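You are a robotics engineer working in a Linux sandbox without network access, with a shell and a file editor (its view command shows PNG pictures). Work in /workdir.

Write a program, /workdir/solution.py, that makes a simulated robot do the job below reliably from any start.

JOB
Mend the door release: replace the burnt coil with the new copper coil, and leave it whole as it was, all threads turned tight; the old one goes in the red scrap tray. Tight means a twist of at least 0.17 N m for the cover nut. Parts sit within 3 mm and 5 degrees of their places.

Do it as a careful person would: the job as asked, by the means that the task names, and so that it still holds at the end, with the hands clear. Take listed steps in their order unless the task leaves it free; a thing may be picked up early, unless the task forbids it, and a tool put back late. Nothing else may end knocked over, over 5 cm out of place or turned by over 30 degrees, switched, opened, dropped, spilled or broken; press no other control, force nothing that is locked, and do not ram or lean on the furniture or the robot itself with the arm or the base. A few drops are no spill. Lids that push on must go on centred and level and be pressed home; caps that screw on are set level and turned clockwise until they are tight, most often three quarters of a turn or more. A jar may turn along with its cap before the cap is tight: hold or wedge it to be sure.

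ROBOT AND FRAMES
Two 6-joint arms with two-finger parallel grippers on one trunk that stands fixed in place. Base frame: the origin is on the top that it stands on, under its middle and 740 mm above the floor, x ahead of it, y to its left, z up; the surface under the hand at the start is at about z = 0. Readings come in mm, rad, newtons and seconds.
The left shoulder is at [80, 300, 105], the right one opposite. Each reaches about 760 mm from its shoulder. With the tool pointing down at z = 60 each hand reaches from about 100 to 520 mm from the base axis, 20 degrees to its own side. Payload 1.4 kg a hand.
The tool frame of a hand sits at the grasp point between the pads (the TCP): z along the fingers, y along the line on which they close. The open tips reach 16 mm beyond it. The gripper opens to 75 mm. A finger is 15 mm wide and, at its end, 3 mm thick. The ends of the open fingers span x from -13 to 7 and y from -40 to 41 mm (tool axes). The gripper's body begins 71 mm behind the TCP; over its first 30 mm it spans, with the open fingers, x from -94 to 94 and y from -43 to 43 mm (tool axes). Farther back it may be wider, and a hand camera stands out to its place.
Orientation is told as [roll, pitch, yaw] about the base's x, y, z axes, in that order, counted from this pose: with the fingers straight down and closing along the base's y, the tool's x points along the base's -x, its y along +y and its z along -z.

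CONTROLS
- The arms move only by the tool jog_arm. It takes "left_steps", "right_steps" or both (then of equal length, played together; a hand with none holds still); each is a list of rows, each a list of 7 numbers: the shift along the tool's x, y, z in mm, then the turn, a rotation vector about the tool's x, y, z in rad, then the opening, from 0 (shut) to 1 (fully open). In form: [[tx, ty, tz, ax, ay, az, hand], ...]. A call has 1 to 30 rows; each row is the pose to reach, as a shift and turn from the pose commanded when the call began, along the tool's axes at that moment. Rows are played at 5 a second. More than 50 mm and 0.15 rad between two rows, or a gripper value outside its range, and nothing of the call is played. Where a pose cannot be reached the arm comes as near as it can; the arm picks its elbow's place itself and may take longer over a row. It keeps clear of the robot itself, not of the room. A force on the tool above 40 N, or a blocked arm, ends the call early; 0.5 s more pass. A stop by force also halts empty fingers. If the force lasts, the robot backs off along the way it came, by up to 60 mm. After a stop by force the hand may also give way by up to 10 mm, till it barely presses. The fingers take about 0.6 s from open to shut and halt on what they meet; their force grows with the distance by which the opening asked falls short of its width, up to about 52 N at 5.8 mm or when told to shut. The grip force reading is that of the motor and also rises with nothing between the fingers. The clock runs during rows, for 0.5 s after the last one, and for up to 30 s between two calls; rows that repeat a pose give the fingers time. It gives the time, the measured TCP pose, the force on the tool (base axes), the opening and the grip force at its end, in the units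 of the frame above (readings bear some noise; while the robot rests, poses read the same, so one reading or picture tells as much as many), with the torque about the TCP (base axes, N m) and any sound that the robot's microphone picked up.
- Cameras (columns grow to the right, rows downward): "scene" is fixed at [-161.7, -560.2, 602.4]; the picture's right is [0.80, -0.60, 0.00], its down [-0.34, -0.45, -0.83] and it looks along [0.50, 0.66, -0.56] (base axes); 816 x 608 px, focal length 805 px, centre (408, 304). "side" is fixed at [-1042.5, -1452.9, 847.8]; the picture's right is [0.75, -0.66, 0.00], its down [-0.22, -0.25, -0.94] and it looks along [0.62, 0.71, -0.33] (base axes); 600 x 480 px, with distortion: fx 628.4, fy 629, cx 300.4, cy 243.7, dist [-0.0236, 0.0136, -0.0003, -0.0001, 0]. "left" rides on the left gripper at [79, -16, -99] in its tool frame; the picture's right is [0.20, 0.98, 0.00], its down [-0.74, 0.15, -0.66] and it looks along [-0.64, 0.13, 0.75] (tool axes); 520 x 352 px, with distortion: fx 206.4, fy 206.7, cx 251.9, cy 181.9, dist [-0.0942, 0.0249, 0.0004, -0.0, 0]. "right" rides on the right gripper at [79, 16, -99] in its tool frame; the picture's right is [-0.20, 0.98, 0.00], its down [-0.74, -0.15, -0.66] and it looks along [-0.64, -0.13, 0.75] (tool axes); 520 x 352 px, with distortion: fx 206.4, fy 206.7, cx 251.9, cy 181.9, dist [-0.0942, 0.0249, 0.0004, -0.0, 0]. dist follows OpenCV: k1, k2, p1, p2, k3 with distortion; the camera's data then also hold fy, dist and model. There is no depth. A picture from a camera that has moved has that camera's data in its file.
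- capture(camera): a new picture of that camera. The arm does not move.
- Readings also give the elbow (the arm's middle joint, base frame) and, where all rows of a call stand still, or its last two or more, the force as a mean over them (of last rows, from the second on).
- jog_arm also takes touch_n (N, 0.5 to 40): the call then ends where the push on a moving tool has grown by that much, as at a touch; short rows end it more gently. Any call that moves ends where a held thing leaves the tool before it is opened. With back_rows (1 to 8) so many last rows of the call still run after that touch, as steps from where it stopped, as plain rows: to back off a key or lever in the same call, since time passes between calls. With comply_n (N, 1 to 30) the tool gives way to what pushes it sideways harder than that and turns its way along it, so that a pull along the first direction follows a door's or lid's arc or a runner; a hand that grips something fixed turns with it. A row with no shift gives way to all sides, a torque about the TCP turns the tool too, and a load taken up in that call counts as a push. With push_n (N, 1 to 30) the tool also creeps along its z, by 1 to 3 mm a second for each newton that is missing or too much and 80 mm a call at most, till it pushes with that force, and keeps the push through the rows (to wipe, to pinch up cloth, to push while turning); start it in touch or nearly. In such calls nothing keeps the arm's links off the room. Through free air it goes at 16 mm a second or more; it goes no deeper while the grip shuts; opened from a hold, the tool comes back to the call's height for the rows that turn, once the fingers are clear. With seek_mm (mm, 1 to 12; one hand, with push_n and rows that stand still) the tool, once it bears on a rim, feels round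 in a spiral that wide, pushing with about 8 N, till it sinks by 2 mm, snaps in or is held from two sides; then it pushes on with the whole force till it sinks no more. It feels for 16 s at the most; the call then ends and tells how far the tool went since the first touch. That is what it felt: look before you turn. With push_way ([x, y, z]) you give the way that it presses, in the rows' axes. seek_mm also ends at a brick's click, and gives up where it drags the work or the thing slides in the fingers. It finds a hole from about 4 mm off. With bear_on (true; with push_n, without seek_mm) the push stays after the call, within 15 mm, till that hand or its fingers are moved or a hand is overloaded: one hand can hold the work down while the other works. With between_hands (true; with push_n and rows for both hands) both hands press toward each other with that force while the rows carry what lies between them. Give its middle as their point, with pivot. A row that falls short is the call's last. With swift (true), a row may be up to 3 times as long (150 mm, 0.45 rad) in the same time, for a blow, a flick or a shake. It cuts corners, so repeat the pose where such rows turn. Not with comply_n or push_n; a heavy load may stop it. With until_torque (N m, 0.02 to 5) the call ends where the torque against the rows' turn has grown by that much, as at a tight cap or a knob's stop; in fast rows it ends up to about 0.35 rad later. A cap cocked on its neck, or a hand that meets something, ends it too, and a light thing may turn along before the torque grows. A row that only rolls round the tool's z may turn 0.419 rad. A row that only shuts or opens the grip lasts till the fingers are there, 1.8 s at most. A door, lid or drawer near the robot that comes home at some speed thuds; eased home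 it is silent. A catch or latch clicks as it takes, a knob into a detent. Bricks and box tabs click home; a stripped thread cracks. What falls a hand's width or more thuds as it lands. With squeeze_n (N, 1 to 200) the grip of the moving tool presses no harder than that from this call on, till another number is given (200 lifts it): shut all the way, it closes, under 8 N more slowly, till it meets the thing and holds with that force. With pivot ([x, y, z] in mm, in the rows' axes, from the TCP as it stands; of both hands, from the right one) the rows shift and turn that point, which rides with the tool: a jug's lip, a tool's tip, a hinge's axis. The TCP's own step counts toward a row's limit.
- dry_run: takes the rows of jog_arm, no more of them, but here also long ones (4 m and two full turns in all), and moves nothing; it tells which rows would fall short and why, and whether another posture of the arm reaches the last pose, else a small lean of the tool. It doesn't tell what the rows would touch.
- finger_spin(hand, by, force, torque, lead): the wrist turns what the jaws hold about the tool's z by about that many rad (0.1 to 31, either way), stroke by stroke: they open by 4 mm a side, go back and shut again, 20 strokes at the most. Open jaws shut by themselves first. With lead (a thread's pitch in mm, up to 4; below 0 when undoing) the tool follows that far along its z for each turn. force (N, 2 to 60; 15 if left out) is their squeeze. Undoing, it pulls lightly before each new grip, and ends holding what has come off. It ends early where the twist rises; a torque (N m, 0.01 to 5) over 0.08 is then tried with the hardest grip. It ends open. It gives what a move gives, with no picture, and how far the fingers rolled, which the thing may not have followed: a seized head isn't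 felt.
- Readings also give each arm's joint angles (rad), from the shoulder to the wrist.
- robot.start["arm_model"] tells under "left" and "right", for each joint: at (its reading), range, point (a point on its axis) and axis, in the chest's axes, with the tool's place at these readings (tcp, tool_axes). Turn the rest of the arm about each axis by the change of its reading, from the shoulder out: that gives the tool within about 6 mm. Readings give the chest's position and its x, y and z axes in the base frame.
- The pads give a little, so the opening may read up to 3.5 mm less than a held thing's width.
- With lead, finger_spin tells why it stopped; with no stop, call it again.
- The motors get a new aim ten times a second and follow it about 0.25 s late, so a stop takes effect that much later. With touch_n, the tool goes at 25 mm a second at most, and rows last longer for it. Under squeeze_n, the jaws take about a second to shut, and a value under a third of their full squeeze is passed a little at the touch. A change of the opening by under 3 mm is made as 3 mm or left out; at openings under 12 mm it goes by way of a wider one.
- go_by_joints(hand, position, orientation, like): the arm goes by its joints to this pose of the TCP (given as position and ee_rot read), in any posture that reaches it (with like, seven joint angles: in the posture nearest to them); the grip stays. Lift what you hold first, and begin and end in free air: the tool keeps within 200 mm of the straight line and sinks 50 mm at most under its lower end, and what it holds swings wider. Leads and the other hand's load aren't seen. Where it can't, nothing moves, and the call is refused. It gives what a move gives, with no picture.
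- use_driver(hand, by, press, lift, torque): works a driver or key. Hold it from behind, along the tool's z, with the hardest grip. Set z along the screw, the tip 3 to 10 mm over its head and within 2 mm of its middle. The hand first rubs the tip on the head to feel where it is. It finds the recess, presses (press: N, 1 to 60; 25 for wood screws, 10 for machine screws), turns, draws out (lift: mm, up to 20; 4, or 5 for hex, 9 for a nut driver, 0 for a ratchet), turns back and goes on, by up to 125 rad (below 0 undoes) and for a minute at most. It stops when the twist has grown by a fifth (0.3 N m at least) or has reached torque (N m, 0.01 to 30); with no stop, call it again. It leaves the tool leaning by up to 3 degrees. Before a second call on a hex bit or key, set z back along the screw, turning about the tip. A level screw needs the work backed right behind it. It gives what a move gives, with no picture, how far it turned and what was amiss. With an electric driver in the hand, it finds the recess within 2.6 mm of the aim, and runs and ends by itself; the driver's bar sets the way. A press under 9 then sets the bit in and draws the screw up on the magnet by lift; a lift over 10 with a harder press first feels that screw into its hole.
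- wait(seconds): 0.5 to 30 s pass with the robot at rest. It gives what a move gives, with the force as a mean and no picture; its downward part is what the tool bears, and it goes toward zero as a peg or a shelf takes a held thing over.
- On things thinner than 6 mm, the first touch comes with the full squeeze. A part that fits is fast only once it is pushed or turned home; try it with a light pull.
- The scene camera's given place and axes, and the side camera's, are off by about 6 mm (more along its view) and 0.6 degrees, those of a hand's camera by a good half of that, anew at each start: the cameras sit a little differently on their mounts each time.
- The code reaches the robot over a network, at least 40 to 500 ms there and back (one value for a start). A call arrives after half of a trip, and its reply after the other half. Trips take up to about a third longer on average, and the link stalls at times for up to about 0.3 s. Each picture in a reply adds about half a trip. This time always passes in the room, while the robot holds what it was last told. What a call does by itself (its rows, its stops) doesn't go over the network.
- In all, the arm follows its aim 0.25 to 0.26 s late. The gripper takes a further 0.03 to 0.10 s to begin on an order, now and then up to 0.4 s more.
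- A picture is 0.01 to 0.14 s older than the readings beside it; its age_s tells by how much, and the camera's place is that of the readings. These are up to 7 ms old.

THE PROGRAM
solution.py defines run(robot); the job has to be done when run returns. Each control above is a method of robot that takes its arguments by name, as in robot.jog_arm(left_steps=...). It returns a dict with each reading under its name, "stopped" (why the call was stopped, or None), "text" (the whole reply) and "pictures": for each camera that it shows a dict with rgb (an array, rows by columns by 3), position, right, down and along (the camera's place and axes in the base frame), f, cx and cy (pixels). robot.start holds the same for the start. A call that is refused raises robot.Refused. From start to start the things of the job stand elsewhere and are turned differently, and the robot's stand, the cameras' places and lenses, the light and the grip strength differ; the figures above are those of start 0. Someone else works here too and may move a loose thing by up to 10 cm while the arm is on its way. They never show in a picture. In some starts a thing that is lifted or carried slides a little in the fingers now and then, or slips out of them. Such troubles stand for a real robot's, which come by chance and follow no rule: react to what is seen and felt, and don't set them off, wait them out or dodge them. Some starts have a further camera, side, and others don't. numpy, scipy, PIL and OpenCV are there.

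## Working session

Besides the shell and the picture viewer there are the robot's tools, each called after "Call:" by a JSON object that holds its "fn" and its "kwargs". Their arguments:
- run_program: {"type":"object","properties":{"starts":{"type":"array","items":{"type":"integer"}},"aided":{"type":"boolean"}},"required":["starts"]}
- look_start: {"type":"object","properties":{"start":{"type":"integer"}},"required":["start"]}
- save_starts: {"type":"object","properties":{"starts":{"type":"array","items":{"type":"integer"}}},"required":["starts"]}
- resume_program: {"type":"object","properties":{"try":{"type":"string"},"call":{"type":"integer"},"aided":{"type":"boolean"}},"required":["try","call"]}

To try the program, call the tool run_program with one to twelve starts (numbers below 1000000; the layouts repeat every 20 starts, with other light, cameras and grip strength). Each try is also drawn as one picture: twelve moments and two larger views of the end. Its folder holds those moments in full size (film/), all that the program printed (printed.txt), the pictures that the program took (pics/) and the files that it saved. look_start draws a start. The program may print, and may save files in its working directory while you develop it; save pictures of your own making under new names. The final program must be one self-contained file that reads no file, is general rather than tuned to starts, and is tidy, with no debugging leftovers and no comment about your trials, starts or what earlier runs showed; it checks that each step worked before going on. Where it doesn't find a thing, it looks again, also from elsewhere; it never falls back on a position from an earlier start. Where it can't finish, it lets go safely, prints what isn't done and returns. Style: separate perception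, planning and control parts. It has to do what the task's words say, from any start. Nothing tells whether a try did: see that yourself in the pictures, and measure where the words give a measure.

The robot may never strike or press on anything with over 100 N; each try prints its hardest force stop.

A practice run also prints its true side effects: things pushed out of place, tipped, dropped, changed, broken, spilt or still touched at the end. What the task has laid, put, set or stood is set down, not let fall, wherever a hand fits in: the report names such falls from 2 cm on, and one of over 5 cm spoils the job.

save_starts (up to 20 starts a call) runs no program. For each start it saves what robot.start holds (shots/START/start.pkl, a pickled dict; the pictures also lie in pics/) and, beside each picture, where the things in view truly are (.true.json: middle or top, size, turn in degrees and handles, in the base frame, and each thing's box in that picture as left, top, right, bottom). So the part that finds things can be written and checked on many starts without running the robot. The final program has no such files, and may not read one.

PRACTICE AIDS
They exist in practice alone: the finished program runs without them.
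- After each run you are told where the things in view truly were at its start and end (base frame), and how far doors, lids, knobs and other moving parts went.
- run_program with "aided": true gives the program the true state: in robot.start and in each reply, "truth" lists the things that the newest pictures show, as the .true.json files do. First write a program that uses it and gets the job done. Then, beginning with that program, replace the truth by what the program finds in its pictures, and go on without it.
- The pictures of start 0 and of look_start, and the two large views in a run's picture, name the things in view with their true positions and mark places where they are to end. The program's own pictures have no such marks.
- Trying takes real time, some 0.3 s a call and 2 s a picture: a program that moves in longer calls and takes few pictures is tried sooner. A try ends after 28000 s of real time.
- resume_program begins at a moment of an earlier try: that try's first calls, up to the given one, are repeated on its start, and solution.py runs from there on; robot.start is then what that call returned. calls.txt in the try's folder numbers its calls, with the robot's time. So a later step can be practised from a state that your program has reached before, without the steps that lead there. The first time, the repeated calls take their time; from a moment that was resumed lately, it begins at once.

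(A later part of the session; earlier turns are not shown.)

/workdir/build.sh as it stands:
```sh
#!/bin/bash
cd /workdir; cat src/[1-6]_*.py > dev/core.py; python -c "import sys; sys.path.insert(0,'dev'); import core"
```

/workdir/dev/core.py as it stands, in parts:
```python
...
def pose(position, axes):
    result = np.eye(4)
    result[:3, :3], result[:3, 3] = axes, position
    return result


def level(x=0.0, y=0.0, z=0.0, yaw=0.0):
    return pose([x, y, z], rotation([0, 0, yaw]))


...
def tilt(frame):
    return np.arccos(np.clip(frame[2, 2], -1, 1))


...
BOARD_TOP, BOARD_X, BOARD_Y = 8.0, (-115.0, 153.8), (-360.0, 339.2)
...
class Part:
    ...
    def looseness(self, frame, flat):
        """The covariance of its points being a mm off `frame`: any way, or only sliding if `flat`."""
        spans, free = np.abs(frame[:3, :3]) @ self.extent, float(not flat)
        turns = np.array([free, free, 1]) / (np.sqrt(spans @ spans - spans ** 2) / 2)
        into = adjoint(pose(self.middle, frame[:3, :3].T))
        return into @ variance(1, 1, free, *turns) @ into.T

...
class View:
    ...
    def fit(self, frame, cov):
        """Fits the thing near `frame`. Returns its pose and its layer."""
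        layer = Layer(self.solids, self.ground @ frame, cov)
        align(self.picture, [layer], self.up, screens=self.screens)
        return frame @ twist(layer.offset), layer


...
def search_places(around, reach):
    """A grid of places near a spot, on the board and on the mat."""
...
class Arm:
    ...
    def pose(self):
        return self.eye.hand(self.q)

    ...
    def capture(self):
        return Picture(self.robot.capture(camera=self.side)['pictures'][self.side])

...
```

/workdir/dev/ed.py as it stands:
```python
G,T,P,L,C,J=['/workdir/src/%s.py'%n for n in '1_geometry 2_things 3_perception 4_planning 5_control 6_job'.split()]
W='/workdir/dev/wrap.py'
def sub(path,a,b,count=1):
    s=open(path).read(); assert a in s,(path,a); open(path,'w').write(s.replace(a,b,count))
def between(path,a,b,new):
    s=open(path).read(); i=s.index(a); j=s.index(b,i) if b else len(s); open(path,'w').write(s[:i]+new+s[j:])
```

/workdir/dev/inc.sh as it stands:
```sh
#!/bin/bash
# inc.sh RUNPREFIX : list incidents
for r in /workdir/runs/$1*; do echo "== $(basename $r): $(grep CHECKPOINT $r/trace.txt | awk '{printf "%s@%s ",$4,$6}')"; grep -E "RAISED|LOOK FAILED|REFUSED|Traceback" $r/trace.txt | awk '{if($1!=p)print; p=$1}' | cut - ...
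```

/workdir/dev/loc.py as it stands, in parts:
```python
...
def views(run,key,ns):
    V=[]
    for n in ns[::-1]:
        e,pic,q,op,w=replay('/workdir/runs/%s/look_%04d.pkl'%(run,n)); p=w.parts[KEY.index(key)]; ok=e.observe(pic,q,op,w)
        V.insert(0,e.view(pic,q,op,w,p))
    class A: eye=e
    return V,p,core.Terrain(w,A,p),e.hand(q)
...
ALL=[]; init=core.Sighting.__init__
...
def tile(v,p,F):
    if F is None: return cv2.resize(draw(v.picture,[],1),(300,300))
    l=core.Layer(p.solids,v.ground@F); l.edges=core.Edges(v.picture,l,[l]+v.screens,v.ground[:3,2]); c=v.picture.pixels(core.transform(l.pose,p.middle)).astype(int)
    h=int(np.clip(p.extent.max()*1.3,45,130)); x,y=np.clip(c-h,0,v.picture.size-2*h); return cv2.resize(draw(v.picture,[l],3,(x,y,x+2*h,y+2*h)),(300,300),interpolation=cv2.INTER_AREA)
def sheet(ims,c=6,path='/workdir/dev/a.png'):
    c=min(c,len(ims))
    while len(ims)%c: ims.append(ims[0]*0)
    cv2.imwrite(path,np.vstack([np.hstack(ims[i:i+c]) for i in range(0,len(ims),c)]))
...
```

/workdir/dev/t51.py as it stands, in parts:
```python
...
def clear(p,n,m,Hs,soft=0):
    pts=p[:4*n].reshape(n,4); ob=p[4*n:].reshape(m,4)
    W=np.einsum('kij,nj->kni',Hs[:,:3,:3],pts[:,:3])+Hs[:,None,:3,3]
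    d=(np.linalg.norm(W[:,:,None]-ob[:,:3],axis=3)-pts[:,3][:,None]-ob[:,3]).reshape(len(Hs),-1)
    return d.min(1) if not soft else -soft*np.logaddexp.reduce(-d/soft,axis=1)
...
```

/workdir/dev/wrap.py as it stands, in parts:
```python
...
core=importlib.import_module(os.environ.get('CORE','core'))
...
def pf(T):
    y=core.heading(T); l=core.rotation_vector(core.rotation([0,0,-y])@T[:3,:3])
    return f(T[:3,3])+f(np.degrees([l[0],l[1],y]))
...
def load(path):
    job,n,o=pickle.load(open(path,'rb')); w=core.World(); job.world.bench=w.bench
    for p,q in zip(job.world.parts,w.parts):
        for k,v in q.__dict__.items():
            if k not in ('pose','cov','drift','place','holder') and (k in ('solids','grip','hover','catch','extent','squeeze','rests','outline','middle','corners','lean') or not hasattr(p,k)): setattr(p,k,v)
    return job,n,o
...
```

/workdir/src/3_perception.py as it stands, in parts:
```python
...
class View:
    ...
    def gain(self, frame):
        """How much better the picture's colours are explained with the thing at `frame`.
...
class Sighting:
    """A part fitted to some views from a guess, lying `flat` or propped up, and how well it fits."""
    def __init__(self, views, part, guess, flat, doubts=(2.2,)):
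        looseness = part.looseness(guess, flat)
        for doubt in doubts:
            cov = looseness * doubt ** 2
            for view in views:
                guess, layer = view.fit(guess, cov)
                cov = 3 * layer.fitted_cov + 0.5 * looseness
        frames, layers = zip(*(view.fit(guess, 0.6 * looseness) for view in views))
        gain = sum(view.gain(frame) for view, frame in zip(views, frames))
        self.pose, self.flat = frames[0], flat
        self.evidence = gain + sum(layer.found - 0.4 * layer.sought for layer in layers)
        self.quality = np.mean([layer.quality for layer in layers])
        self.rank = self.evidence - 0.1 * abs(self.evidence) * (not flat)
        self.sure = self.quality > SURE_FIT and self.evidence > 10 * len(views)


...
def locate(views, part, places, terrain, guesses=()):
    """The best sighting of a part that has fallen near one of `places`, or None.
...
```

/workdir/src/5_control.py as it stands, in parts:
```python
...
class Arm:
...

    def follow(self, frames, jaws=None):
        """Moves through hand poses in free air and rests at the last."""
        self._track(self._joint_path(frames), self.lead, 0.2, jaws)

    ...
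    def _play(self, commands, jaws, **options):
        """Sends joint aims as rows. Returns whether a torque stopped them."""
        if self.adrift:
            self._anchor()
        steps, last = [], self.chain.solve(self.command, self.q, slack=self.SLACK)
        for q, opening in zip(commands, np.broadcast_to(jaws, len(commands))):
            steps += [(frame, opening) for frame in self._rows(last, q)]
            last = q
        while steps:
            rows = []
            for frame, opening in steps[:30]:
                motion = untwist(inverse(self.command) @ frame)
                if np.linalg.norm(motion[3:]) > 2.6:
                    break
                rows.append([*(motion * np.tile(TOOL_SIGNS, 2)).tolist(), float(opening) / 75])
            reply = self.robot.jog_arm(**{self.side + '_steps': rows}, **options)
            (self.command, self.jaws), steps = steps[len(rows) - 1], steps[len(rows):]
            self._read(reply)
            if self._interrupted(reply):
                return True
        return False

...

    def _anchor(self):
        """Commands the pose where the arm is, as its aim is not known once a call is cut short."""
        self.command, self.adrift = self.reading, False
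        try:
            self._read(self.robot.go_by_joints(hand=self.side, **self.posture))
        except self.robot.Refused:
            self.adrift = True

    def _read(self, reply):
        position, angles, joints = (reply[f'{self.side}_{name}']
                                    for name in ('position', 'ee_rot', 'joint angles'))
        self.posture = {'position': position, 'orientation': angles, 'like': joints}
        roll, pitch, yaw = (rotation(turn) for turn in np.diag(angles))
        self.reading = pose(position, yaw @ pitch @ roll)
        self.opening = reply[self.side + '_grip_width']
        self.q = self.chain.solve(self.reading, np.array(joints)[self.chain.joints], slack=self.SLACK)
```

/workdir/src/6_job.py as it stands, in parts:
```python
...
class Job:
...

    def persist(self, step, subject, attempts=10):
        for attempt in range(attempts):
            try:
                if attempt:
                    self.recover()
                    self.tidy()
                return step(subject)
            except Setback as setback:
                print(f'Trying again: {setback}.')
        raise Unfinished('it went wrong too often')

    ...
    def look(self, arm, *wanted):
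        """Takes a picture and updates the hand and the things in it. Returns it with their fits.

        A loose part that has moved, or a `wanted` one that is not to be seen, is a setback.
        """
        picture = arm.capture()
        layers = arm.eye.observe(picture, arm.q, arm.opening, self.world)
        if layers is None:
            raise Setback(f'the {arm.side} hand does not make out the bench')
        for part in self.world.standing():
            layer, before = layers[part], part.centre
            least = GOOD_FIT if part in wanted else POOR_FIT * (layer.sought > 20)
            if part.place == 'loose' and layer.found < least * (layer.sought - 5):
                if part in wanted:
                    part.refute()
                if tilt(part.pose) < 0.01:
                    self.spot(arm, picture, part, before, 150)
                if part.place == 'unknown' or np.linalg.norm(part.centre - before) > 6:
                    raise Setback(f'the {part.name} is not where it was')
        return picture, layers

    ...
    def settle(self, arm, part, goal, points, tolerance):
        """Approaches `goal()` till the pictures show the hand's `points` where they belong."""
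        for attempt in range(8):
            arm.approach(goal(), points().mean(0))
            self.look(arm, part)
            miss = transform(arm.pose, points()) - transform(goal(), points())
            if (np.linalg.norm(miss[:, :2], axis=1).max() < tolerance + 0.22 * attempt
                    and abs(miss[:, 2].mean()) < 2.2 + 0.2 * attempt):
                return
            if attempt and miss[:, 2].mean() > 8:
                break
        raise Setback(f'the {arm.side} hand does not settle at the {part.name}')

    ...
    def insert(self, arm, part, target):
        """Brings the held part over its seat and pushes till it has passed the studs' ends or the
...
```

```bash
cd /workdir; for r in 029_start136 029_start134 031_start158; do echo $r; grep -h "track" runs/$r/trace.txt | head -9 | cut -c1-140; done; grep -h "track right" runs/031_start158/trace.txt | awk -F'[][]' '$2>200 && $2<300' | cut -c1-140 | head -20; grep -n -E "stopped|reach" runs/031_start158/trace.txt | head -4 | cut -c1-250; python - <<'EOF'
import pickle,numpy as np
s=pickle.load(open('/workdir/shots/0/start.pkl','rb')); print(s['arm_model']['left']['range'])
for k in range(20):
    s=pickle.load(open(f'/workdir/shots/{k}/start.pkl','rb')); print(k,s['left_position'],s['left_ee_rot'],s['right_position'],s['right_ee_rot'])
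EOF
```

```text
029_start136
[1]     track right run (-127 -504 496 37 23 -134) err (0 -11 5 3 -1 -7) lag (-7 -17 13 16 18 -10) mm (-2.2 0.3 1.2)
[2]     track left run (812 75 -208 136 -2 809) err (4 6 -2 1 -5 2) lag (2 16 -19 18 -14 13) mm (-1.5 -1.8 -1.1)
[4]     track left run (70 -9 46 -32 14 -1682) err (-2 -1 10 -10 1 -6) lag (8 -27 8 -13 16 -11) mm (1.2 0.4 -2.3)
[6]     track left run (-167 -71 107 -33 2 1638) err (-2 7 -3 4 -8 1) lag (-5 -35 19 -25 -11 14) mm (-0.5 -0.4 -1.3)
[8]     track left run (-849 -614 666 34 9 -957) err (-4 -8 -3 4 6 -6) lag (-2 -21 19 15 11 -9) mm (-0.9 2.1 2.3)
[9]     track right run (940 430 -547 86 -4 949) err (-1 0 -4 -2 -15 -5) lag (7 22 -17 21 -4 20) mm (-0.7 2.2 1.3)
[11]     track right run (-72 215 -145 -54 1 -41) err (-4 6 -7 7 -1 -4) lag (-3 16 -13 -30 -18 -11) mm (1.0 -0.9 -0.2)
[13]     track right run (174 -65 104 -33 -2 -1589) err (2 5 10 -5 2 -1) lag (5 -31 7 -20 16 -14) mm (-0.7 -0.5 -4.3)
[15]     track right run (-1028 -627 661 -0 2 703) err (1 -9 6 -1 1 1) lag (-7 -18 9 20 -20 15) mm (-1.5 0.2 0.3)
029_start134
[1]     track right run (-126 -503 495 35 19 -135) err (-1 -6 -4 14 0 -3) lag (-6 -22 22 5 17 -14) mm (-2.7 -0.1 2.5)
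[2]     track left run (810 73 -196 119 -2 808) err (-3 -1 3 4 -7 -2) lag (9 23 -24 15 -12 17) mm (-1.0 1.2 0.0)
[4]     track left run (93 -7 40 -66 -4 -1670) err (-3 -5 10 -4 -7 -2) lag (9 -23 8 -19 -12 -15) mm (-0.8 1.0 -0.8)
[6]     track left run (-163 -70 108 -35 8 1652) err (0 -4 11 -11 -0 1) lag (-7 -24 5 -12 17 15) mm (0.2 -0.3 -1.1)
[8]     track left run (-868 -601 650 40 4 -943) err (-1 -6 -2 4 6 -8) lag (-6 -21 16 14 11 -8) mm (-0.9 1.6 1.9)
[9]     track right run (942 426 -540 75 -5 946) err (-0 1 -1 1 -8 -4) lag (6 21 -20 15 -11 19) mm (-1.0 0.6 0.1)
[11]     track right run (-77 218 -150 -56 -20 -53) err (1 7 -6 -1 -2 -1) lag (-8 15 -15 -22 -17 -15) mm (0.5 1.6 -1.0)
[13]     track right run (169 -65 102 -30 4 -1580) err (1 11 -1 1 2 -1) lag (5 -38 19 -24 14 -15) mm (0.1 -0.0 -3.7)
[15]     track right run (-1019 -636 680 -0 4 742) err (-4 -4 3 0 2 -2) lag (-3 -25 16 16 15 18) mm (-1.1 -1.2 0.1)
031_start158
[1]     track right run (-128 -503 492 35 18 -133) err (2 -6 0 -2 6 -1) lag (-9 -22 18 21 11 -16) mm (0.2 -0.7 1.0)
[2]     track left run (811 75 -208 139 -2 808) err (-2 1 -5 3 -6 -5) lag (8 21 -16 16 -13 20) mm (-0.2 -0.2 1.0)
[4]     track left run (67 -67 193 -96 22 -1605) err (-2 3 3 0 1 -0) lag (8 -31 15 -23 16 -17) mm (0.2 1.2 -1.5)
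[6]     track left run (-183 -62 82 -24 9 1626) err (1 -6 4 1 -1 -0) lag (-8 -23 13 -24 18 16) mm (-1.3 0.3 1.0)
[8]     track left run (-828 1 -2 50 1 -947) err (3 -9 2 2 -1 -1) lag (-11 -19 15 16 -18 -16) mm (-1.2 -1.0 1.4)
[9]     track right run (940 425 -542 92 -10 944) err (-0 5 -5 7 -6 3) lag (6 17 -16 13 -13 12) mm (-0.9 0.5 0.0)
[11]     track right run (82 216 -156 -64 -65 -17) err (-5 -2 14 -14 -3 -8) lag (11 23 -34 -9 -15 -9) mm (1.5 -0.7 -2.8)
[13]     track right run (178 -78 117 -39 -0 -1601) err (-0 10 -2 4 4 0) lag (7 -37 19 -24 -4 -16) mm (0.4 -0.7 -2.9)
[15]     track right run (-1196 10 -18 -1 4 714) err (-0 6 -1 3 6 2) lag (-7 15 -22 16 10 12) mm (-0.3 -0.9 -0.9)
[220]     track right run (1168 829 -790 -23 -7 -387) err (7 -4 10 -18 -1 4) lag (-0 24 -33 -3 -16 -19) mm (-1.9 3.5 -1.3)
[222]     track right run (-12 -20 60 -60 -20 -20) err (4 7 2 1 8 -1) lag (-12 -36 17 -18 -25 -15) mm (-0.9 -0.6 -2.9)
[224]     track right run (-12 -20 60 -60 -20 -20) err (-1 8 -2 6 0 -4) lag (-9 -41 20 -23 -21 -11) mm (-0.1 -1.3 -2.6)
[226]     track right run (-12 -20 60 -60 -20 -20) err (-1 2 6 -7 -1 -1) lag (-9 -38 12 -13 -20 -12) mm (0.1 -0.0 -2.4)
[229]     track right run (1 -44 1 204 2 -1) err (0 23 -18 3 2 -2) lag (-0 -52 -7 14 14 2) mm (1.5 2.2 -5.1)
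[231]     track right run (-799 -622 1137 -468 -17 765) err (-2 -8 5 -6 1 -2) lag (-5 -24 14 -11 -18 16) mm (0.7 -0.6 0.8)
[233]     track right run (-12 20 43 -60 -20 -20) err (2 7 -3 -2 2 -5) lag (-9 13 20 -14 -20 -11) mm (1.0 0.1 -1.3)
[238]     track right run (-2 -34 -94 127 0 -2) err (2 -7 -1 -2 1 2) lag (-2 -24 -20 19 -1 -2) mm (1.0 0.8 1.9)
[240]     track right run (-365 -185 13 -1 15 -371) err (4 -12 3 -3 3 1) lag (-11 -18 14 20 13 -17) mm (-0.6 0.4 1.5)
[255]     track right run (938 436 -539 105 -2 903) err (-5 1 6 -4 1 -5) lag (11 20 -27 22 14 20) mm (1.5 -1.5 -1.7)
[257]     track right run (86 211 -158 -54 -67 -29) err (-3 7 -8 6 0 -6) lag (10 14 -14 -22 -17 -10) mm (1.2 -0.7 -0.8)
[259]     track right run (178 -80 123 -43 -7 -1591) err (-2 8 -1 -0 -2 -4) lag (9 -36 18 -17 -15 -11) mm (0.6 0.4 -2.8)
[261]     track right run (-1193 10 -18 -1 4 724) err (1 2 3 1 14 2) lag (-9 17 -24 18 1 13) mm (-1.0 -2.0 -0.8)
395:[192]     jog_arm left 14  t 614.3 w 2.6 F [-0.5, -1.1, 0.3] Mz 0.02 ['stopped in row 14 (left hand): the held thing left the tool; the commanded pose is now the measured one']
635:[269]     jog_arm left 20  t 862.1 w 0.0 F [0.3, 0.5, 0.0] Mz 0.01 ['stopped in row 12 (left hand): the held thing left the tool; the commanded pose is now the measured one']
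1228:[512]     jog_arm left 29 {'until_torque': 0.23} t 1623.1 w 22.2 F [0.6, -1.1, 0.1] Mz -0.11 ['stopped in row 21 (left hand): the torque grew by the amount asked; the commanded pose is now the measured one']
1237:[517]     jog_arm left 29 {'until_torque': 0.23} t 1632.5 w 22.0 F [2.9, -0.8, 0.9] Mz -0.24 ['stopped in row 4 (left hand): the torque grew by the amount asked; the commanded pose is now the measured one']
[[-2.58309, 3.01942], [-1.53589, 2.05949], [0.0, 0.0], [0.03491, 3.05433], [-1.53589, 1.53589], [0.03491, 3.10669], [-2.05949, 2.05949]]
0 [399.7, 291.2, 110.9] [-0.02, -0.003, 0.005] [400.3, -293.4, 122.2] [0.022, 0.005, 0.019]
1 [400.0, 292.2, 116.8] [-0.021, -0.005, 0.01] [398.3, -293.0, 123.4] [0.021, 0.009, 0.002]
2 [400.0, 291.9, 118.1] [-0.019, -0.009, 0.004] [400.8, -292.1, 122.8] [0.019, 0.002, -0.008]
3 [398.8, 292.0, 122.5] [-0.017, 0.0, 0.009] [400.5, -292.1, 121.9] [0.019, 0.003, -0.004]
4 [398.4, 292.6, 115.1] [-0.021, 0.002, 0.009] [400.3, -292.6, 122.3] [0.023, 0.003, 0.024]
5 [400.4, 291.5, 117.7] [-0.019, -0.006, 0.005] [398.7, -292.9, 123.9] [0.019, 0.007, -0.007]
6 [396.0, 291.9, 115.4] [-0.023, 0.012, 0.009] [399.5, -292.9, 122.6] [0.021, 0.007, 0.005]
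7 [400.5, 292.5, 118.0] [-0.017, -0.005, 0.007] [399.5, -292.7, 123.0] [0.017, 0.002, 0.004]
8 [399.3, 291.5, 116.2] [-0.021, 0.0, 0.007] [400.5, -292.3, 123.1] [0.021, 0.0, -0.007]
9 [398.9, 291.9, 115.4] [-0.021, 0.002, 0.009] [399.4, -293.3, 122.6] [0.021, 0.007, 0.021]
10 [399.3, 292.1, 119.5] [-0.017, 0.0, 0.005] [400.0, -292.1, 123.4] [0.023, 0.002, -0.007]
11 [400.5, 292.0, 120.6] [-0.021, -0.007, 0.004] [397.4, -291.4, 125.5] [0.023, 0.037, -0.007]
12 [398.8, 292.0, 105.4] [-0.021, 0.004, 0.005] [401.1, -292.0, 122.2] [0.02, 0.002, -0.009]
13 [399.1, 293.1, 119.5] [-0.018, 0.002, 0.007] [398.6, -292.0, 125.8] [0.019, 0.007, -0.003]
14 [398.7, 291.4, 119.9] [-0.021, 0.0, 0.003] [399.5, -293.0, 123.3] [0.019, 0.007, -0.009]
15 [400.3, 292.0, 115.1] [-0.021, -0.007, 0.011] [401.0, -291.6, 122.0] [0.023, 0.003, -0.01]
16 [399.5, 292.3, 115.1] [-0.019, -0.002, 0.005] [400.7, -292.4, 122.6] [0.023, 0.002, -0.007]
17 [399.6, 291.6, 116.2] [-0.021, -0.003, 0.007] [399.3, -292.9, 122.9] [0.019, 0.007, -0.009]
18 [399.5, 291.8, 114.8] [-0.021, -0.004, 0.005] [398.9, -292.8, 122.3] [0.017, 0.01, -0.005]
19 [399.6, 291.8, 114.3] [-0.019, -0.002, 0.004] [400.7, -292.1, 121.8] [0.021, 0.005, -0.005]
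```

```bash
cd /workdir; sed -i 's/self\._anchor()/self.anchor()/' src/5_control.py; PYTHONPATH=dev python3 - <<'EOF'
from ed import *
between(C,'    def _anchor(self):','    def _read(self','')
sub(C,'''    def follow(self, frames, jaws=None):''','''    def anchor(self):
        """Commands the pose where the arm is, as a stop or a row that falls short shifts its aim."""
        self.command, self.adrift = self.reading, False
        try:
            self._read(self.robot.go_by_joints(hand=self.side, **self.posture))
        except self.robot.Refused:
            self.adrift = True

    def follow(self, frames, jaws=None):''')
sub(J,'''        for attempt in range(8):
            arm.approach''','''        arm.anchor()
        for attempt in range(8):
            arm.approach''')
EOF
./build.sh; grep -n "INJECT" runs/032_start152/trace.txt | cut -c1-110; awk -F'[][]' '$2>=270 && $2<=337' runs/032_start152/trace.txt | grep -v -E "jog_arm|track|> find|> travel|plan_pick|RECOVER|> recover" | sed -E 's/ (cover|tray|burnt|bar|coil):[0-9.]+\/[0-9]+(err\([^)]*\))?//g; s/jump \([^)]*\)//' | cut -c1-190 | tail -70
```

```text
493:[231] INJECT bench shift
632:[258] INJECT drop new coil at (3.8 41.5 86.0)(-0.1 0.1 91.3)
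[277] > approach left (6.3 117.0 32.2)(0.0 -35.5 -75.0) 
[279] look (7.5 118.0 30.9)(0.1 -35.3 -75.0)  bench:0.71/87 nutA:0.13/15err(0.3 -14.8 0.0) nutB:0.30/8err(1.4 -14.8 0.0)tilt180 0.8s
[282] look (3.1 123.8 40.1)(-0.5 -34.1 -75.0)  bench:0.82/115 nutA:0.17/17err(0.3 -14.8 0.0) nutB:0.16/8err(1.4 -14.8 0.0)HELD(6.5 -0.1 -5.4)(-0.0 -130.0 0.2)at(5.1 115.7 39.2)(-6.2 -164.0 -
[282] > park  coil 
[282] > plan_parking  left coil 
[282] < plan_parking (-29.6 183.9 28.2)(-0.0 -94.5 -74.8)
[284] look (-26.9 179.4 46.1)(1.0 30.8 -74.5)  bench:0.94/46HELD(6.3 -0.1 -5.3)(0.0 -130.0 0.1)at(-26.1 176.8 38.3)(1.7 -99.2 -75.8)err(-1.6 3.7 -5.8)tilt114 0.6s
[285] > put_down  left coil (-29.6 183.9 28.2)(-0.0 -94.5 -74.8)
[285] > press left 13.00
[287] look (-30.0 185.7 35.2)(-0.3 34.9 -75.2)  bench:0.94/46HELD(6.2 -0.0 -5.2)(0.0 -130.0 0.0)at(-29.6 183.6 27.4)(-0.3 -95.1 -74.8)err(-2.1 3.7 -5.8)tilt110 0.5s
[291] look (-38.8 196.5 134.4)(-0.5 0.3 -0.8)  bench:0.84/316 nutA:0.06/39err(0.3 -14.8 0.0) 0.5s
[291] > spot  left  nutA  150.00
[291] > locate_upright  nutA 
[291] < locate_upright ev62 q0.88 (-80.2 -6.8 8.0)up(0.00 0.00 1.00)
[291] < find RAISED the cover nut is not where it was
[291] < put_down RAISED the cover nut is not where it was
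[291] < park RAISED the cover nut is not where it was
[294] look (-34.6 197.7 133.7)(0.1 -0.0 -0.5)  bench:0.83/313 nutA:0.88/29 0.4s
[294] > seek_fallen  left  coil 
[294] > locate  coil   
[294] < locate ev31 q0.77 (-33.4 200.3 26.2)up(1.00 -0.00 0.00)
[296] look (-28.3 190.7 75.6)(0.2 0.6 -57.4)  bench:0.95/54 0.8s
[298] look (-32.3 185.6 76.3)(0.2 0.5 56.3)  bench:0.91/54 0.4s
[298] > locate  coil   
[298] < locate ev96 q0.72 (-26.2 173.7 26.2)up(1.00 -0.00 0.00)
[298] > pick  coil left (10.6 0.0 21.1)(0.0 54.5 0.0) 46.91
[300] look (-33.4 194.5 40.7)(0.1 -35.7 -74.9)  bench:0.82/56 nutA:0.74/12 nutB:0.56/8err(1.4 -14.8 0.0) 0.9s
[300] > settle  left coil   2.00
[300] > approach left (-32.5 193.9 36.7)(-0.0 -35.5 -73.7) 
[302] look (-31.5 194.8 35.1)(0.0 -35.1 -73.2)  bench:0.85/48 nutA:0.75/12 nutB:0.53/7err(1.4 -14.8 0.0) 0.7s
[305] look (-34.1 196.7 48.5)(-0.2 -34.3 -73.3)  bench:0.80/59 nutA:0.75/13 nutB:0.55/9err(1.4 -14.8 0.0)HELD(12.9 -0.0 -19.9)(0.1 -55.4 0.1)at(-27.9 175.7 39.3)(-0.3 -89.7 -73.0)err(0.2 -0.
[305] > park  coil 
[305] > plan_parking  left coil 
[305] < plan_parking (-31.8 192.6 14.2)(0.0 -19.9 -73.2)
[307] look (-27.7 185.6 45.5)(0.6 31.6 -72.9)  bench:0.94/47HELD(12.9 0.0 -19.9)(0.2 -55.6 0.1)at(-27.3 185.2 21.8)(0.8 -23.9 -73.1)err(-1.1 0.4 0.2)tilt23 0.3s
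[308] > put_down  left coil (-31.8 192.6 14.2)(0.0 -19.9 -73.2)
[308] > press left 13.00
[310] look (-33.5 194.4 37.5)(-0.4 35.6 -73.4)  bench:0.94/49HELD(13.0 0.0 -20.1)(0.3 -55.5 0.1)at(-33.9 195.4 13.6)(-0.1 -20.0 -73.3)err(-0.2 -0.1 -0.6)tilt19 0.2s
[314] look (-40.5 200.0 136.4)(-0.4 0.4 -0.8)  bench:0.84/313 nutA:0.88/37 0.2s
[314] > seek_fallen  left  coil 
[314] > locate  coil   
[314] < locate ev52 q0.82 (-33.8 195.0 8.0)up(-0.00 0.00 1.00)
[316] look (-31.0 195.9 71.1)(0.4 0.3 -57.8)  bench:0.95/54 0.2s
[318] look (-34.3 194.7 71.9)(0.2 0.2 56.7)  bench:0.92/33 0.3s
[318] > locate  coil   
[318] < locate ev189 q0.75 (-33.5 194.7 8.0)up(-0.00 -0.00 1.00)
[318] > pick  coil left (0.0 0.0 28.0)(0.0 0.0 0.0) 46.91
[320] look (-33.4 195.8 37.7)(0.3 0.4 -72.7)  bench:0.88/30 0.5s
[320] > settle  left coil   2.00
[320] > approach left (-33.8 194.6 36.0)(0.0 0.0 -73.0) 
[322] look (-33.8 194.3 35.8)(0.1 0.1 -73.1)  bench:0.89/28 0.4s
[325] look (-33.0 192.7 48.1)(0.2 0.4 -73.2)  bench:0.92/34HELD(1.0 0.1 -28.3)(0.1 -0.8 -0.0)at(-32.7 192.1 19.7)(0.3 -0.4 -73.3)err(-0.7 -0.9 -0.7) 0.7s
[325] > insert  left coil (0.0 0.0 20.0)(0.0 0.0 -90.0)
[327] look (0.5 4.7 115.7)(0.9 -2.2 -89.9)  bench:0.79/314 nutA:0.90/34 nutB:0.00/27err(1.4 -14.8 0.0)HELD(1.0 -0.0 -28.3)(-0.1 -0.9 0.0)at(1.0 2.6 87.5)(0.8 -3.1 -89.9)err(0.8 -0.7 0.0)tilt
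[327] > spot  left  nutB  150.00
[327] > locate_upright  nutB 
[327] < locate_upright ev32 q0.87 (-82.2 -65.7 8.0)up(0.00 0.00 1.00)
[327] < insert RAISED the cover nut is not where it was
[328] > park  coil
[328] > plan_parking  left coil <>
[328] < plan_parking (1.9 114.0 8.0)(0.0 0.0 -89.7)
[330] look (-0.5 113.7 61.8)(-0.3 1.1 -90.0)  bench:0.86/48HELD(1.1 -0.0 -28.4)(-0.1 -1.0 -0.0)at(-0.7 113.2 33.4)(-0.4 0.1 -90.0)err(0.4 0.2 -1.0)tilt1 0.6s
[331] > put_down  left coil (1.9 114.0 8.0)(0.0 0.0 -89.7)
[331] > press left 13.00
[333] look (2.1 114.7 36.3)(0.3 0.8 -89.7)  bench:0.86/49HELD(1.2 -0.0 -28.3)(-0.1 -1.1 -0.0)at(2.2 114.0 7.9)(0.2 -0.3 -89.7)err(0.2 1.1 -0.5)tilt1 1.0s
[336] look (2.3 114.6 63.1)(0.3 0.9 -89.7)  bench:0.80/90 0.9s
[336] > rest  left
[337] left offset (-4 -1 19 111 12 -4) bench (207.9 -85.7 2.3)(0.0 0.2 0.3) origin [235. -90.   0.] lead (8 18 14 23 18 14) (-9 -25 -26 -18 -20 -14)
[337] right offset (22 2 13 -1 -10 -49) bench (209.3 -59.9 -2.0)(0.1 0.2 3.0) origin [235. -90.   0.] lead (6 15 16 21 14 16) (-8 -24 -18 -26 -18 -17)
[337] WALL 07:29:54
```

```bash
cd /workdir; dev/inc.sh 032_start185 | head -1; grep -n "INJECT" runs/032_start185/trace.txt | cut -c1-110 | tail -5; awk -F'[][]' '$2>=735 && $2<=895' runs/032_start185/trace.txt | grep -v -E "jog_arm|track|> find|> travel|> plan_|RECOVER|> recover|> approach|> locate|> settle|> press|> rest|> put_down|< (fetch|pick|start_nut|insert|park|find) RAISED" | sed -E 's/ (cover|tray|bar|coil|nutA):[0-9.]+\/[0-9]+(err\([^)]*\))?//g; s/jump \([^)]*\)//' | cut -c1-175 | tail -85
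```

```text
== 032_start185: 0@0 1@7 2@14 3@16 4@16 5@125 6@216 7@234 8@251 9@294 10@462 11@488 12@559 13@710 
1368:[510] INJECT drop cover at (31.5 19.9 86.6)(-0.3 0.7 -90.3)
1478:[548] INJECT bias (1.0 -2.3)
1590:[592] INJECT bias (-2.5 -0.2)
1933:[742] INJECT bias (1.5 2.0)
2005:[773] INJECT drop cover nut at (-63.7 -28.8 76.1)(-0.1 -0.2 89.5)
[796] > pick  nutB left (-2.1 -9.5 16.6)(0.0 48.5 -102.3) 44.70
[796] > drag  nutB
[796] < plan_drag <left (-41.8 -38.1 48.3)(0.0 0.0 -90.0) >
[800] look (-36.8 -35.5 51.8)(0.4 0.6 -89.5)  bench:0.75/94 nutB:0.79/29 0.2s
[802] look (-41.1 -38.2 52.1)(0.3 0.3 -90.2)  bench:0.71/85 nutB:0.82/30 0.2s
[810] look (-73.5 -33.9 137.1)(1.0 -0.0 0.4)  bench:0.81/217 burnt:0.39/41err(3.5 -19.2 -4.4) 0.2s
[810] > seek_fallen  right  nutB 
[810] < locate ev26 q0.57 (-43.9 -28.9 14.3)up(-0.00 0.80 0.60)
[812] look (-52.7 -33.3 101.4)(-0.3 0.2 -56.4)  bench:0.81/174 nutB:0.40/29err(0.9 3.4 0.1)tilt84 0.2s
[814] look (-47.3 -35.3 99.1)(-0.3 0.4 57.3)  bench:0.86/190 nutB:0.41/30err(0.9 3.4 0.1)tilt84 0.2s
[814] < locate ev91 q0.55 (-46.4 -40.8 14.2)up(0.09 0.79 0.60)
[814] < plan_pick <14.00 right (-0.4 -3.9 20.4)(0.0 -17.5 83.9) 33.70>
[814] > pick  nutB right (-0.4 -3.9 20.4)(0.0 -17.5 83.9) 33.70
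[816] look (-54.0 -27.6 105.6)(-7.6 30.5 122.2)  bench:0.80/141 nutB:0.46/21 0.2s
[818] look (-53.9 -30.7 33.2)(0.4 36.1 119.8)  bench:0.81/123 nutB:0.52/35 0.2s
[820] look (-52.6 -27.5 31.3)(-0.1 35.7 120.8)  bench:0.83/118 nutB:0.50/39err(0.9 1.3 0.0)tilt84 0.2s
[823] look (-52.5 -27.7 98.8)(-6.2 32.1 123.7)  bench:0.77/138 nutB:0.45/18HELD(-0.9 -0.1 -22.8)(0.1 17.2 -0.0)at(-43.4 -37.1 80.1)(-6.6 49.2 122.6)err(0.7 1.6 -0.8)tilt78 0.2
[823] > park  nutB
[823] < plan_parking (-79.9 -75.6 8.0)(0.0 0.0 123.7)
[825] look (-76.8 -82.2 47.2)(-0.4 -16.6 123.8)  bench:0.71/194 nutB:0.33/21HELD(-0.9 -0.1 -22.8)(0.1 17.2 -0.0)at(-79.8 -77.3 25.1)(-0.4 0.6 123.8)err(0.2 1.7 1.1)tilt47 0.2s
[828] look (-77.5 -82.4 33.2)(0.3 -17.3 123.4)  bench:0.66/174 nutB:0.34/21HELD(-0.9 -0.1 -22.8)(0.1 17.2 -0.0)at(-80.8 -77.4 11.2)(0.3 -0.1 123.4)err(0.3 1.6 0.2)tilt47 0.2s
[831] look (-75.9 -80.9 53.8)(-0.3 -17.4 123.7)  bench:0.72/200 nutB:0.43/39err(-0.7 0.6 -2.0)tilt53 0.2s
[831] < plan_turning <right -1.28 2.82>
[831] > start_nut  right nutB -1.28
[831] < plan_pick <0.48 right (0.0 0.0 19.5)(0.0 0.0 -30.0) 44.70>
[831] > pick  nutB right (0.0 0.0 19.5)(0.0 0.0 -30.0) 44.70
[833] look (-80.8 -77.7 52.2)(0.1 -0.1 93.2)  bench:0.79/168 nutB:0.47/35err(0.0 2.3 -2.0)tilt53 0.2s
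[835] look (-81.7 -77.7 27.3)(-0.2 0.4 93.5)  bench:0.78/161 nutB:0.35/36err(0.0 2.3 -2.0)tilt53 0.2s
[835] > spot  right  nutB  150.00
[835] < locate_upright ev53 q0.41 (-79.6 -74.9 8.0)up(0.00 0.00 1.00)
[835] < settle RAISED the cover nut is not where it was
[838] look (-78.2 -72.3 135.3)(1.0 -0.7 0.6)  bench:0.79/225 burnt:0.39/31err(3.5 -19.2 -4.4) 0.2s
[838] > seek_fallen  right  nutB 
[838] < locate ev38 q0.86 (-82.8 -85.4 14.2)up(-0.13 0.79 0.60)
[840] look (-81.9 -80.8 77.5)(0.1 -0.3 -56.7)  bench:0.64/105 nutB:0.88/31 0.2s
[842] look (-78.9 -81.3 67.0)(-0.2 0.4 57.4)  bench:0.70/181 nutB:0.86/25 0.2s
[842] < locate ev136 q0.88 (-83.5 -84.3 14.2)up(-0.30 0.74 0.60)
[842] < plan_turning <right -1.28 2.82>
[842] > start_nut  right nutB -1.28
[842] < plan_pick <14.67 right (-3.9 9.6 15.8)(0.0 -53.0 -68.2) 33.70>
[842] < plan_pick <8.62 left (-3.9 9.6 15.8)(0.0 53.0 111.8) 44.70>
[842] > pick  nutB left (-3.9 9.6 15.8)(0.0 53.0 111.8) 44.70
[845] look (-79.7 -82.6 68.2)(-0.2 -0.1 -114.2)  bench:0.80/135 nutB:0.91/30 0.2s
[847] look (-80.2 -80.6 35.1)(0.5 0.2 -114.8)  bench:0.77/120 nutB:0.85/30 0.1s
[849] look (-78.2 -78.1 32.3)(0.3 0.3 -114.6)  bench:0.73/120 nutB:0.86/29 0.1s
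[851] look (-79.4 -78.8 31.5)(0.4 0.2 -114.7)  bench:0.76/119 nutB:0.86/30 0.1s
[854] look (-78.5 -81.1 47.7)(0.6 0.3 -114.6)  bench:0.84/123 nutB:0.82/14HELD(7.3 0.1 -17.8)(-0.0 -53.3 -0.0)at(-81.3 -87.8 29.9)(0.6 -53.0 -114.9)err(-0.6 0.1 -0.3)tilt52 0.
[854] > park  nutB 
[854] < plan_parking (-82.2 -88.3 10.3)(-0.0 -17.8 -159.6)
[856] look (-83.5 -90.7 37.3)(-1.3 35.0 -158.9)  bench:0.78/155 nutB:0.84/16HELD(7.4 0.1 -17.8)(-0.0 -53.5 -0.0)at(-79.7 -88.9 18.5)(-1.3 -18.4 -158.3)err(-0.3 -1.1 -0.9)tilt1
[859] look (-84.4 -96.4 32.5)(0.3 35.4 -159.3)  bench:0.78/139 nutB:0.82/16HELD(7.4 0.1 -17.7)(-0.0 -53.6 -0.0)at(-80.3 -95.1 13.8)(0.2 -18.2 -159.5)err(-0.0 -1.2 -1.6)tilt17 
[865] look (-80.7 -91.9 136.8)(0.8 0.5 0.3)  bench:0.80/230 burnt:0.13/22err(3.5 -19.2 -4.4) 0.2s
[865] > spot  right  burnt  150.00
[865] < locate_upright ev11 q0.71 (30.7 -244.0 8.0)up(0.00 0.00 1.00)
[865] < put_down RAISED the burnt coil is not where it was
[868] look (-79.2 -93.5 136.6)(0.2 -0.1 0.2)  bench:0.78/230 burnt:0.77/15err(2.9 -4.6 -4.4) 0.2s
[868] > seek_fallen  right  nutB 
[868] < locate ev40 q0.91 (-74.3 -96.0 14.3)up(-0.20 0.77 0.60)
[870] look (-79.0 -95.8 68.9)(0.4 -0.3 -57.1)  bench:0.70/102 nutB:0.86/32err(0.1 0.1 3.1) 0.2s
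[872] look (-79.2 -95.3 68.7)(-0.1 0.3 57.4)  bench:0.72/158 nutB:0.83/32err(-0.1 -0.5 3.1) burnt:0.53/31err(4.3 -5.2 -4.4) 0.2s
[872] < locate ev152 q0.89 (-73.9 -95.2 14.3)up(-0.20 0.77 0.60)
[872] < plan_turning <right -1.28 2.82>
[872] > start_nut  right nutB -1.28
[872] < plan_pick <7.01 right (-1.9 7.2 18.6)(0.0 35.2 104.9) 44.70>
[872] < plan_pick <7.01 right (-1.9 7.2 18.6)(0.0 35.2 104.9) 44.70>
[872] > pick  nutB right (-1.9 7.2 18.6)(0.0 35.2 104.9) 44.70
[874] look (-87.5 -96.5 39.5)(-0.2 -17.3 -3.8)  bench:0.82/166 nutB:0.62/29err(-2.2 0.1 3.1) 0.2s
[876] look (-87.5 -91.5 32.8)(0.0 -18.0 -4.0)  bench:0.83/160 nutB:0.65/30err(-2.5 0.4 3.1) 0.2s
[878] look (-86.1 -94.1 31.6)(-0.2 -17.7 -4.2)  bench:0.81/161 nutB:0.65/29err(-2.6 0.4 3.1) 0.2s
[881] look (-86.0 -94.5 50.6)(-0.0 -18.0 -4.2)  bench:0.78/144 nutB:0.67/15HELD(2.5 0.2 -17.8)(-0.1 -31.4 -0.0)at(-78.1 -94.9 34.4)(-0.1 -49.4 -4.2)err(-4.2 -0.4 4.6) 0.2s
[881] > park  nutB 
[881] < plan_parking (-79.9 -99.3 8.0)(0.0 0.0 130.8)
[883] look (-81.7 -95.1 34.0)(0.7 31.7 130.5)  bench:0.85/151 nutB:0.72/18HELD(5.3 0.2 -23.7)(-0.1 -31.5 -0.0)at(-76.8 -101.5 11.0)(0.5 0.2 130.3)err(-0.8 0.6 -1.0)tilt49 0.2s
[886] look (-84.6 -94.4 35.1)(0.0 31.5 130.7)  bench:0.86/162 nutB:0.86/18HELD(6.4 0.1 -25.5)(-0.1 -31.7 -0.0)at(-79.6 -100.5 10.0)(-0.1 -0.2 130.7)err(-1.6 0.5 -4.0)tilt49 0.
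[889] look (-84.4 -94.1 54.4)(0.0 31.4 130.7)  bench:0.87/173 nutB:0.71/31err(-1.4 0.7 -2.0)tilt53 0.1s
[889] < plan_pick <0.63 right (0.0 0.0 19.5)(0.0 0.0 -30.0) 44.70>
[889] > pick  nutB right (0.0 0.0 19.5)(0.0 0.0 -30.0) 44.70
[891] look (-77.3 -99.8 55.9)(-0.2 0.4 101.1)  bench:0.77/155 nutB:0.39/35err(-1.4 0.7 -2.0)tilt53 0.2s
[893] look (-76.9 -98.2 28.9)(-0.1 0.0 100.7)  bench:0.76/146 nutB:0.32/36err(-1.4 0.7 -2.0)tilt53 0.2s
[893] > spot  right  nutB  150.00
[893] < locate_upright ev53 q0.39 (-78.0 -95.8 8.0)up(0.00 0.00 1.00)
[893] < settle RAISED the cover nut is not where it was
[895] left offset (-2 3 10 29 53 -58) bench (333.0 20.2 0.5)(-0.0 0.1 0.9) origin [335.  10.   0.] lead (12 22 23 14 19 5) (-9 -37 -11 -27 -8 -31)
[895] right offset (-4 -5 9 -57 9 -7) bench (349.8 7.6 -1.5)(0.0 0.2 -0.3) origin [335.  10.   0.] lead (7 14 16 16 19 13) (-4 -26 -17 -19 -17 -17)
[895] WALL 08:21:49
```

```bash
cd /workdir; cat dev/loc.py; cat > dev/t61.py <<'EOF'
import sys; sys.path.insert(0,'/workdir/dev')
from loc import *
V,p,ter,H=views('032_start185','nutB',[872,870,868])
T=core.level(-75.5,-89.5,8,0)
s=core.Sighting(V,p,T,True,(4,2.2)); print('true sighting',pf(s.pose),s.evidence,s.quality)
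for v in V:
    F,l=v.fit(s.pose,p.looseness(T,True)*.6); print('true',pf(F),'q%.2f/%d gain %.0f'%(l.quality,l.sought,v.gain(F)))
ALL.clear(); b=core.locate(V,p,core.search_places(np.array([-75,-90.]),45),ter); print('best',pf(b.pose),b.evidence,b.quality,b.flat)
for v in V:
    F,l=v.fit(b.pose,p.looseness(b.pose,True)*.6); print('best',pf(F),'q%.2f/%d gain %.0f'%(l.quality,l.sought,v.gain(F)))
for a in ALL:
    if a.pose[2,2]>.9: print('  upright tried',pf(a.pose),'%.0f %.2f'%(a.evidence,a.quality),a.flat)
sheet([tile(v,p,s.pose) for v in V]+[tile(v,p,b.pose) for v in V],3)
EOF
OMP_NUM_THREADS=1 python dev/t61.py
```

```text
# loc.py RUN key n1[,n2] ... : run locate on saved looks (first = main view), draw
import sys,glob; sys.path.insert(0,'/workdir/dev')
from wrap import *
def views(run,key,ns):
    V=[]
    for n in ns[::-1]:
        e,pic,q,op,w=replay('/workdir/runs/%s/look_%04d.pkl'%(run,n)); p=w.parts[KEY.index(key)]; ok=e.observe(pic,q,op,w)
        V.insert(0,e.view(pic,q,op,w,p))
    class A: eye=e
    return V,p,core.Terrain(w,A,p),e.hand(q)
def up(F): return f(F[2,:3],2)
ALL=[]; init=core.Sighting.__init__
def rec(s,*a): init(s,*a); ALL.append(s)
core.Sighting.__init__=rec
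def tile(v,p,F):
    if F is None: return cv2.resize(draw(v.picture,[],1),(300,300))
    l=core.Layer(p.solids,v.ground@F); l.edges=core.Edges(v.picture,l,[l]+v.screens,v.ground[:3,2]); c=v.picture.pixels(core.transform(l.pose,p.middle)).astype(int)
    h=int(np.clip(p.extent.max()*1.3,45,130)); x,y=np.clip(c-h,0,v.picture.size-2*h); return cv2.resize(draw(v.picture,[l],3,(x,y,x+2*h,y+2*h)),(300,300),interpolation=cv2.INTER_AREA)
def sheet(ims,c=6,path='/workdir/dev/a.png'):
    c=min(c,len(ims))
    while len(ims)%c: ims.append(ims[0]*0)
    cv2.imwrite(path,np.vstack([np.hstack(ims[i:i+c]) for i in range(0,len(ims),c)]))
if __name__=='__main__':
    ims=[]
    for item in sys.argv[1:]:
        run,key,ns=item.split(':'); V,p,ter,H=views(run,key,[int(n) for n in ns.split(',')]); t=truth_of(key,H[:3,3]); t0=time.time(); ALL.clear()
        s=core.locate(V,p,core.search_places(H[:3,3],150 if len(V)==1 else 50),ter)
        print(item,'%.0fs'%(time.time()-t0),'truth',t and (f(np.array(t['centre'])-S.origin,0),t['yaw'],t['tilt'])); shown=[]
        for a in sorted(ALL,key=lambda a:-a.rank):
            if len(shown)<3 and all(np.linalg.norm(a.pose[2,:3]*[0,0,1]-b.pose[2,:3]*[0,0,1])>.3 or np.linalg.norm(a.pose[:3,2]-b.pose[:3,2])>.5 or np.linalg.norm(a.pose[:3,3]-b.pose[:3,3])>8 for b in shown):
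                shown.append(a); print("   ev%.0f q%.2f %s"%(a.evidence,a.quality,"flat" if a.flat else "free"),f(core.transform(a.pose,p.middle)),'up',up(a.pose),'z',f(a.pose[:3,2],1),'#%d'%ALL.index(a))
        ims+=[tile(v,p,s and s.pose) for v in V]
    sheet(ims)
true sighting (-80.8 -93.9 8.0)(0.0 0.0 -4.9) 149.3591392554549 0.8251696705418053
true (-80.8 -93.8 8.0)(0.0 0.0 -4.9) q0.80/35 gain 38
true (-80.7 -94.5 8.0)(0.0 0.0 -4.8) q0.83/34 gain 38
true (-81.2 -94.5 8.0)(0.0 0.0 -4.9) q0.84/33 gain 22
best (-74.2 -96.7 14.3)(53.0 0.3 -105.7) 152.50635487396093 0.8987273163380772 True
best (-74.1 -96.7 14.3)(53.0 0.3 -105.4) q0.91/34 gain 37
best (-73.7 -95.8 14.3)(53.0 0.3 -105.8) q0.89/32 gain 38
best (-74.4 -96.5 14.3)(53.0 0.3 -105.6) q0.90/29 gain 22
  upright tried (-80.8 -93.9 8.0)(0.0 0.0 -4.8) 149 0.83 True
  upright tried (-31.3 -104.0 15.0)(0.0 0.0 6.0) 8 0.39 True
  upright tried (-31.5 -114.0 15.0)(0.0 0.0 -4.1) -14 0.29 True
  upright tried (-32.1 -112.9 8.0)(0.0 0.0 10.3) -16 0.18 True
  upright tried (-35.2 -107.4 8.0)(0.0 0.0 7.8) -9 0.20 True
  upright tried (-51.6 -118.8 8.0)(0.0 0.0 -0.0) -103 0.04 True
  upright tried (-24.2 -104.9 6.9)(-6.8 -12.6 -10.5) 18 0.52 False
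  upright tried (-20.8 -109.0 4.7)(17.8 -17.2 6.7) 9 0.44 False
  upright tried (-24.5 -111.6 7.5)(8.5 -10.9 -1.4) 10 0.47 False
  upright tried (-27.1 -103.8 13.7)(6.6 -16.5 -10.4) 13 0.50 False
  upright tried (-80.8 -93.9 8.0)(0.0 0.0 -92.4) 150 0.83 True
```

View /workdir/dev/a.png

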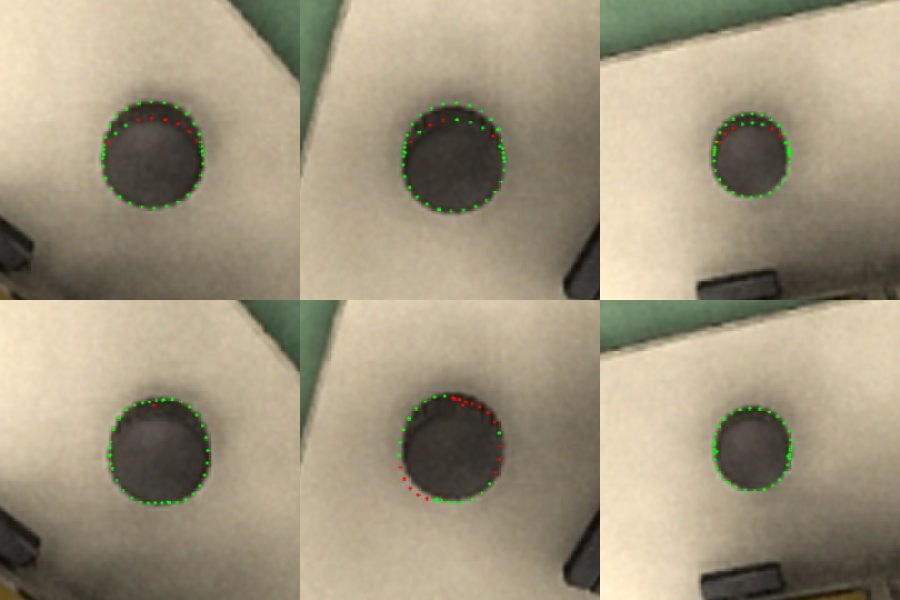

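```bash
cd /workdir; PYTHONPATH=dev python3 - <<'EOF'
from ed import *
sub(P,'''        self.rank = self.evidence - 0.1 * abs(self.evidence) * (not flat)
''','''        oddness = 0.1 * (not flat) + 0.05 * (tilt(self.pose) > 0.1)
        self.rank = self.evidence - oddness * abs(self.evidence)
''')
sub(J,'attempts=10','attempts=20')
sub(J,'''                if tilt(part.pose) < 0.01:
''','''                if tilt(part.pose) < 0.01 and part.pose[2, 3] < BOARD_TOP + 1:
''')
EOF
./build.sh
cat > solution.py <<'EOF'
def show(tag,d):
    print(tag,d.get('time_s'),d.get('right_position'),d.get('right_contact_force'),[(t['name'][:9],t['centre'],t.get('tilt')) for t in d['truth'] if t['name'] in ('cover nut','repair board','release cover') and 'centre' in t])
def run(robot):
    show('start',robot.start)
    robot.wait(seconds=4); show('waited',robot.capture(camera='scene'))
    for k in range(7):
        d=robot.jog_arm(right_steps=[[0,0,2.5,0,0,0,0]]*3); show('press',d); show('   cap',robot.capture(camera='scene'))
EOF
```

```text
(no output)
```

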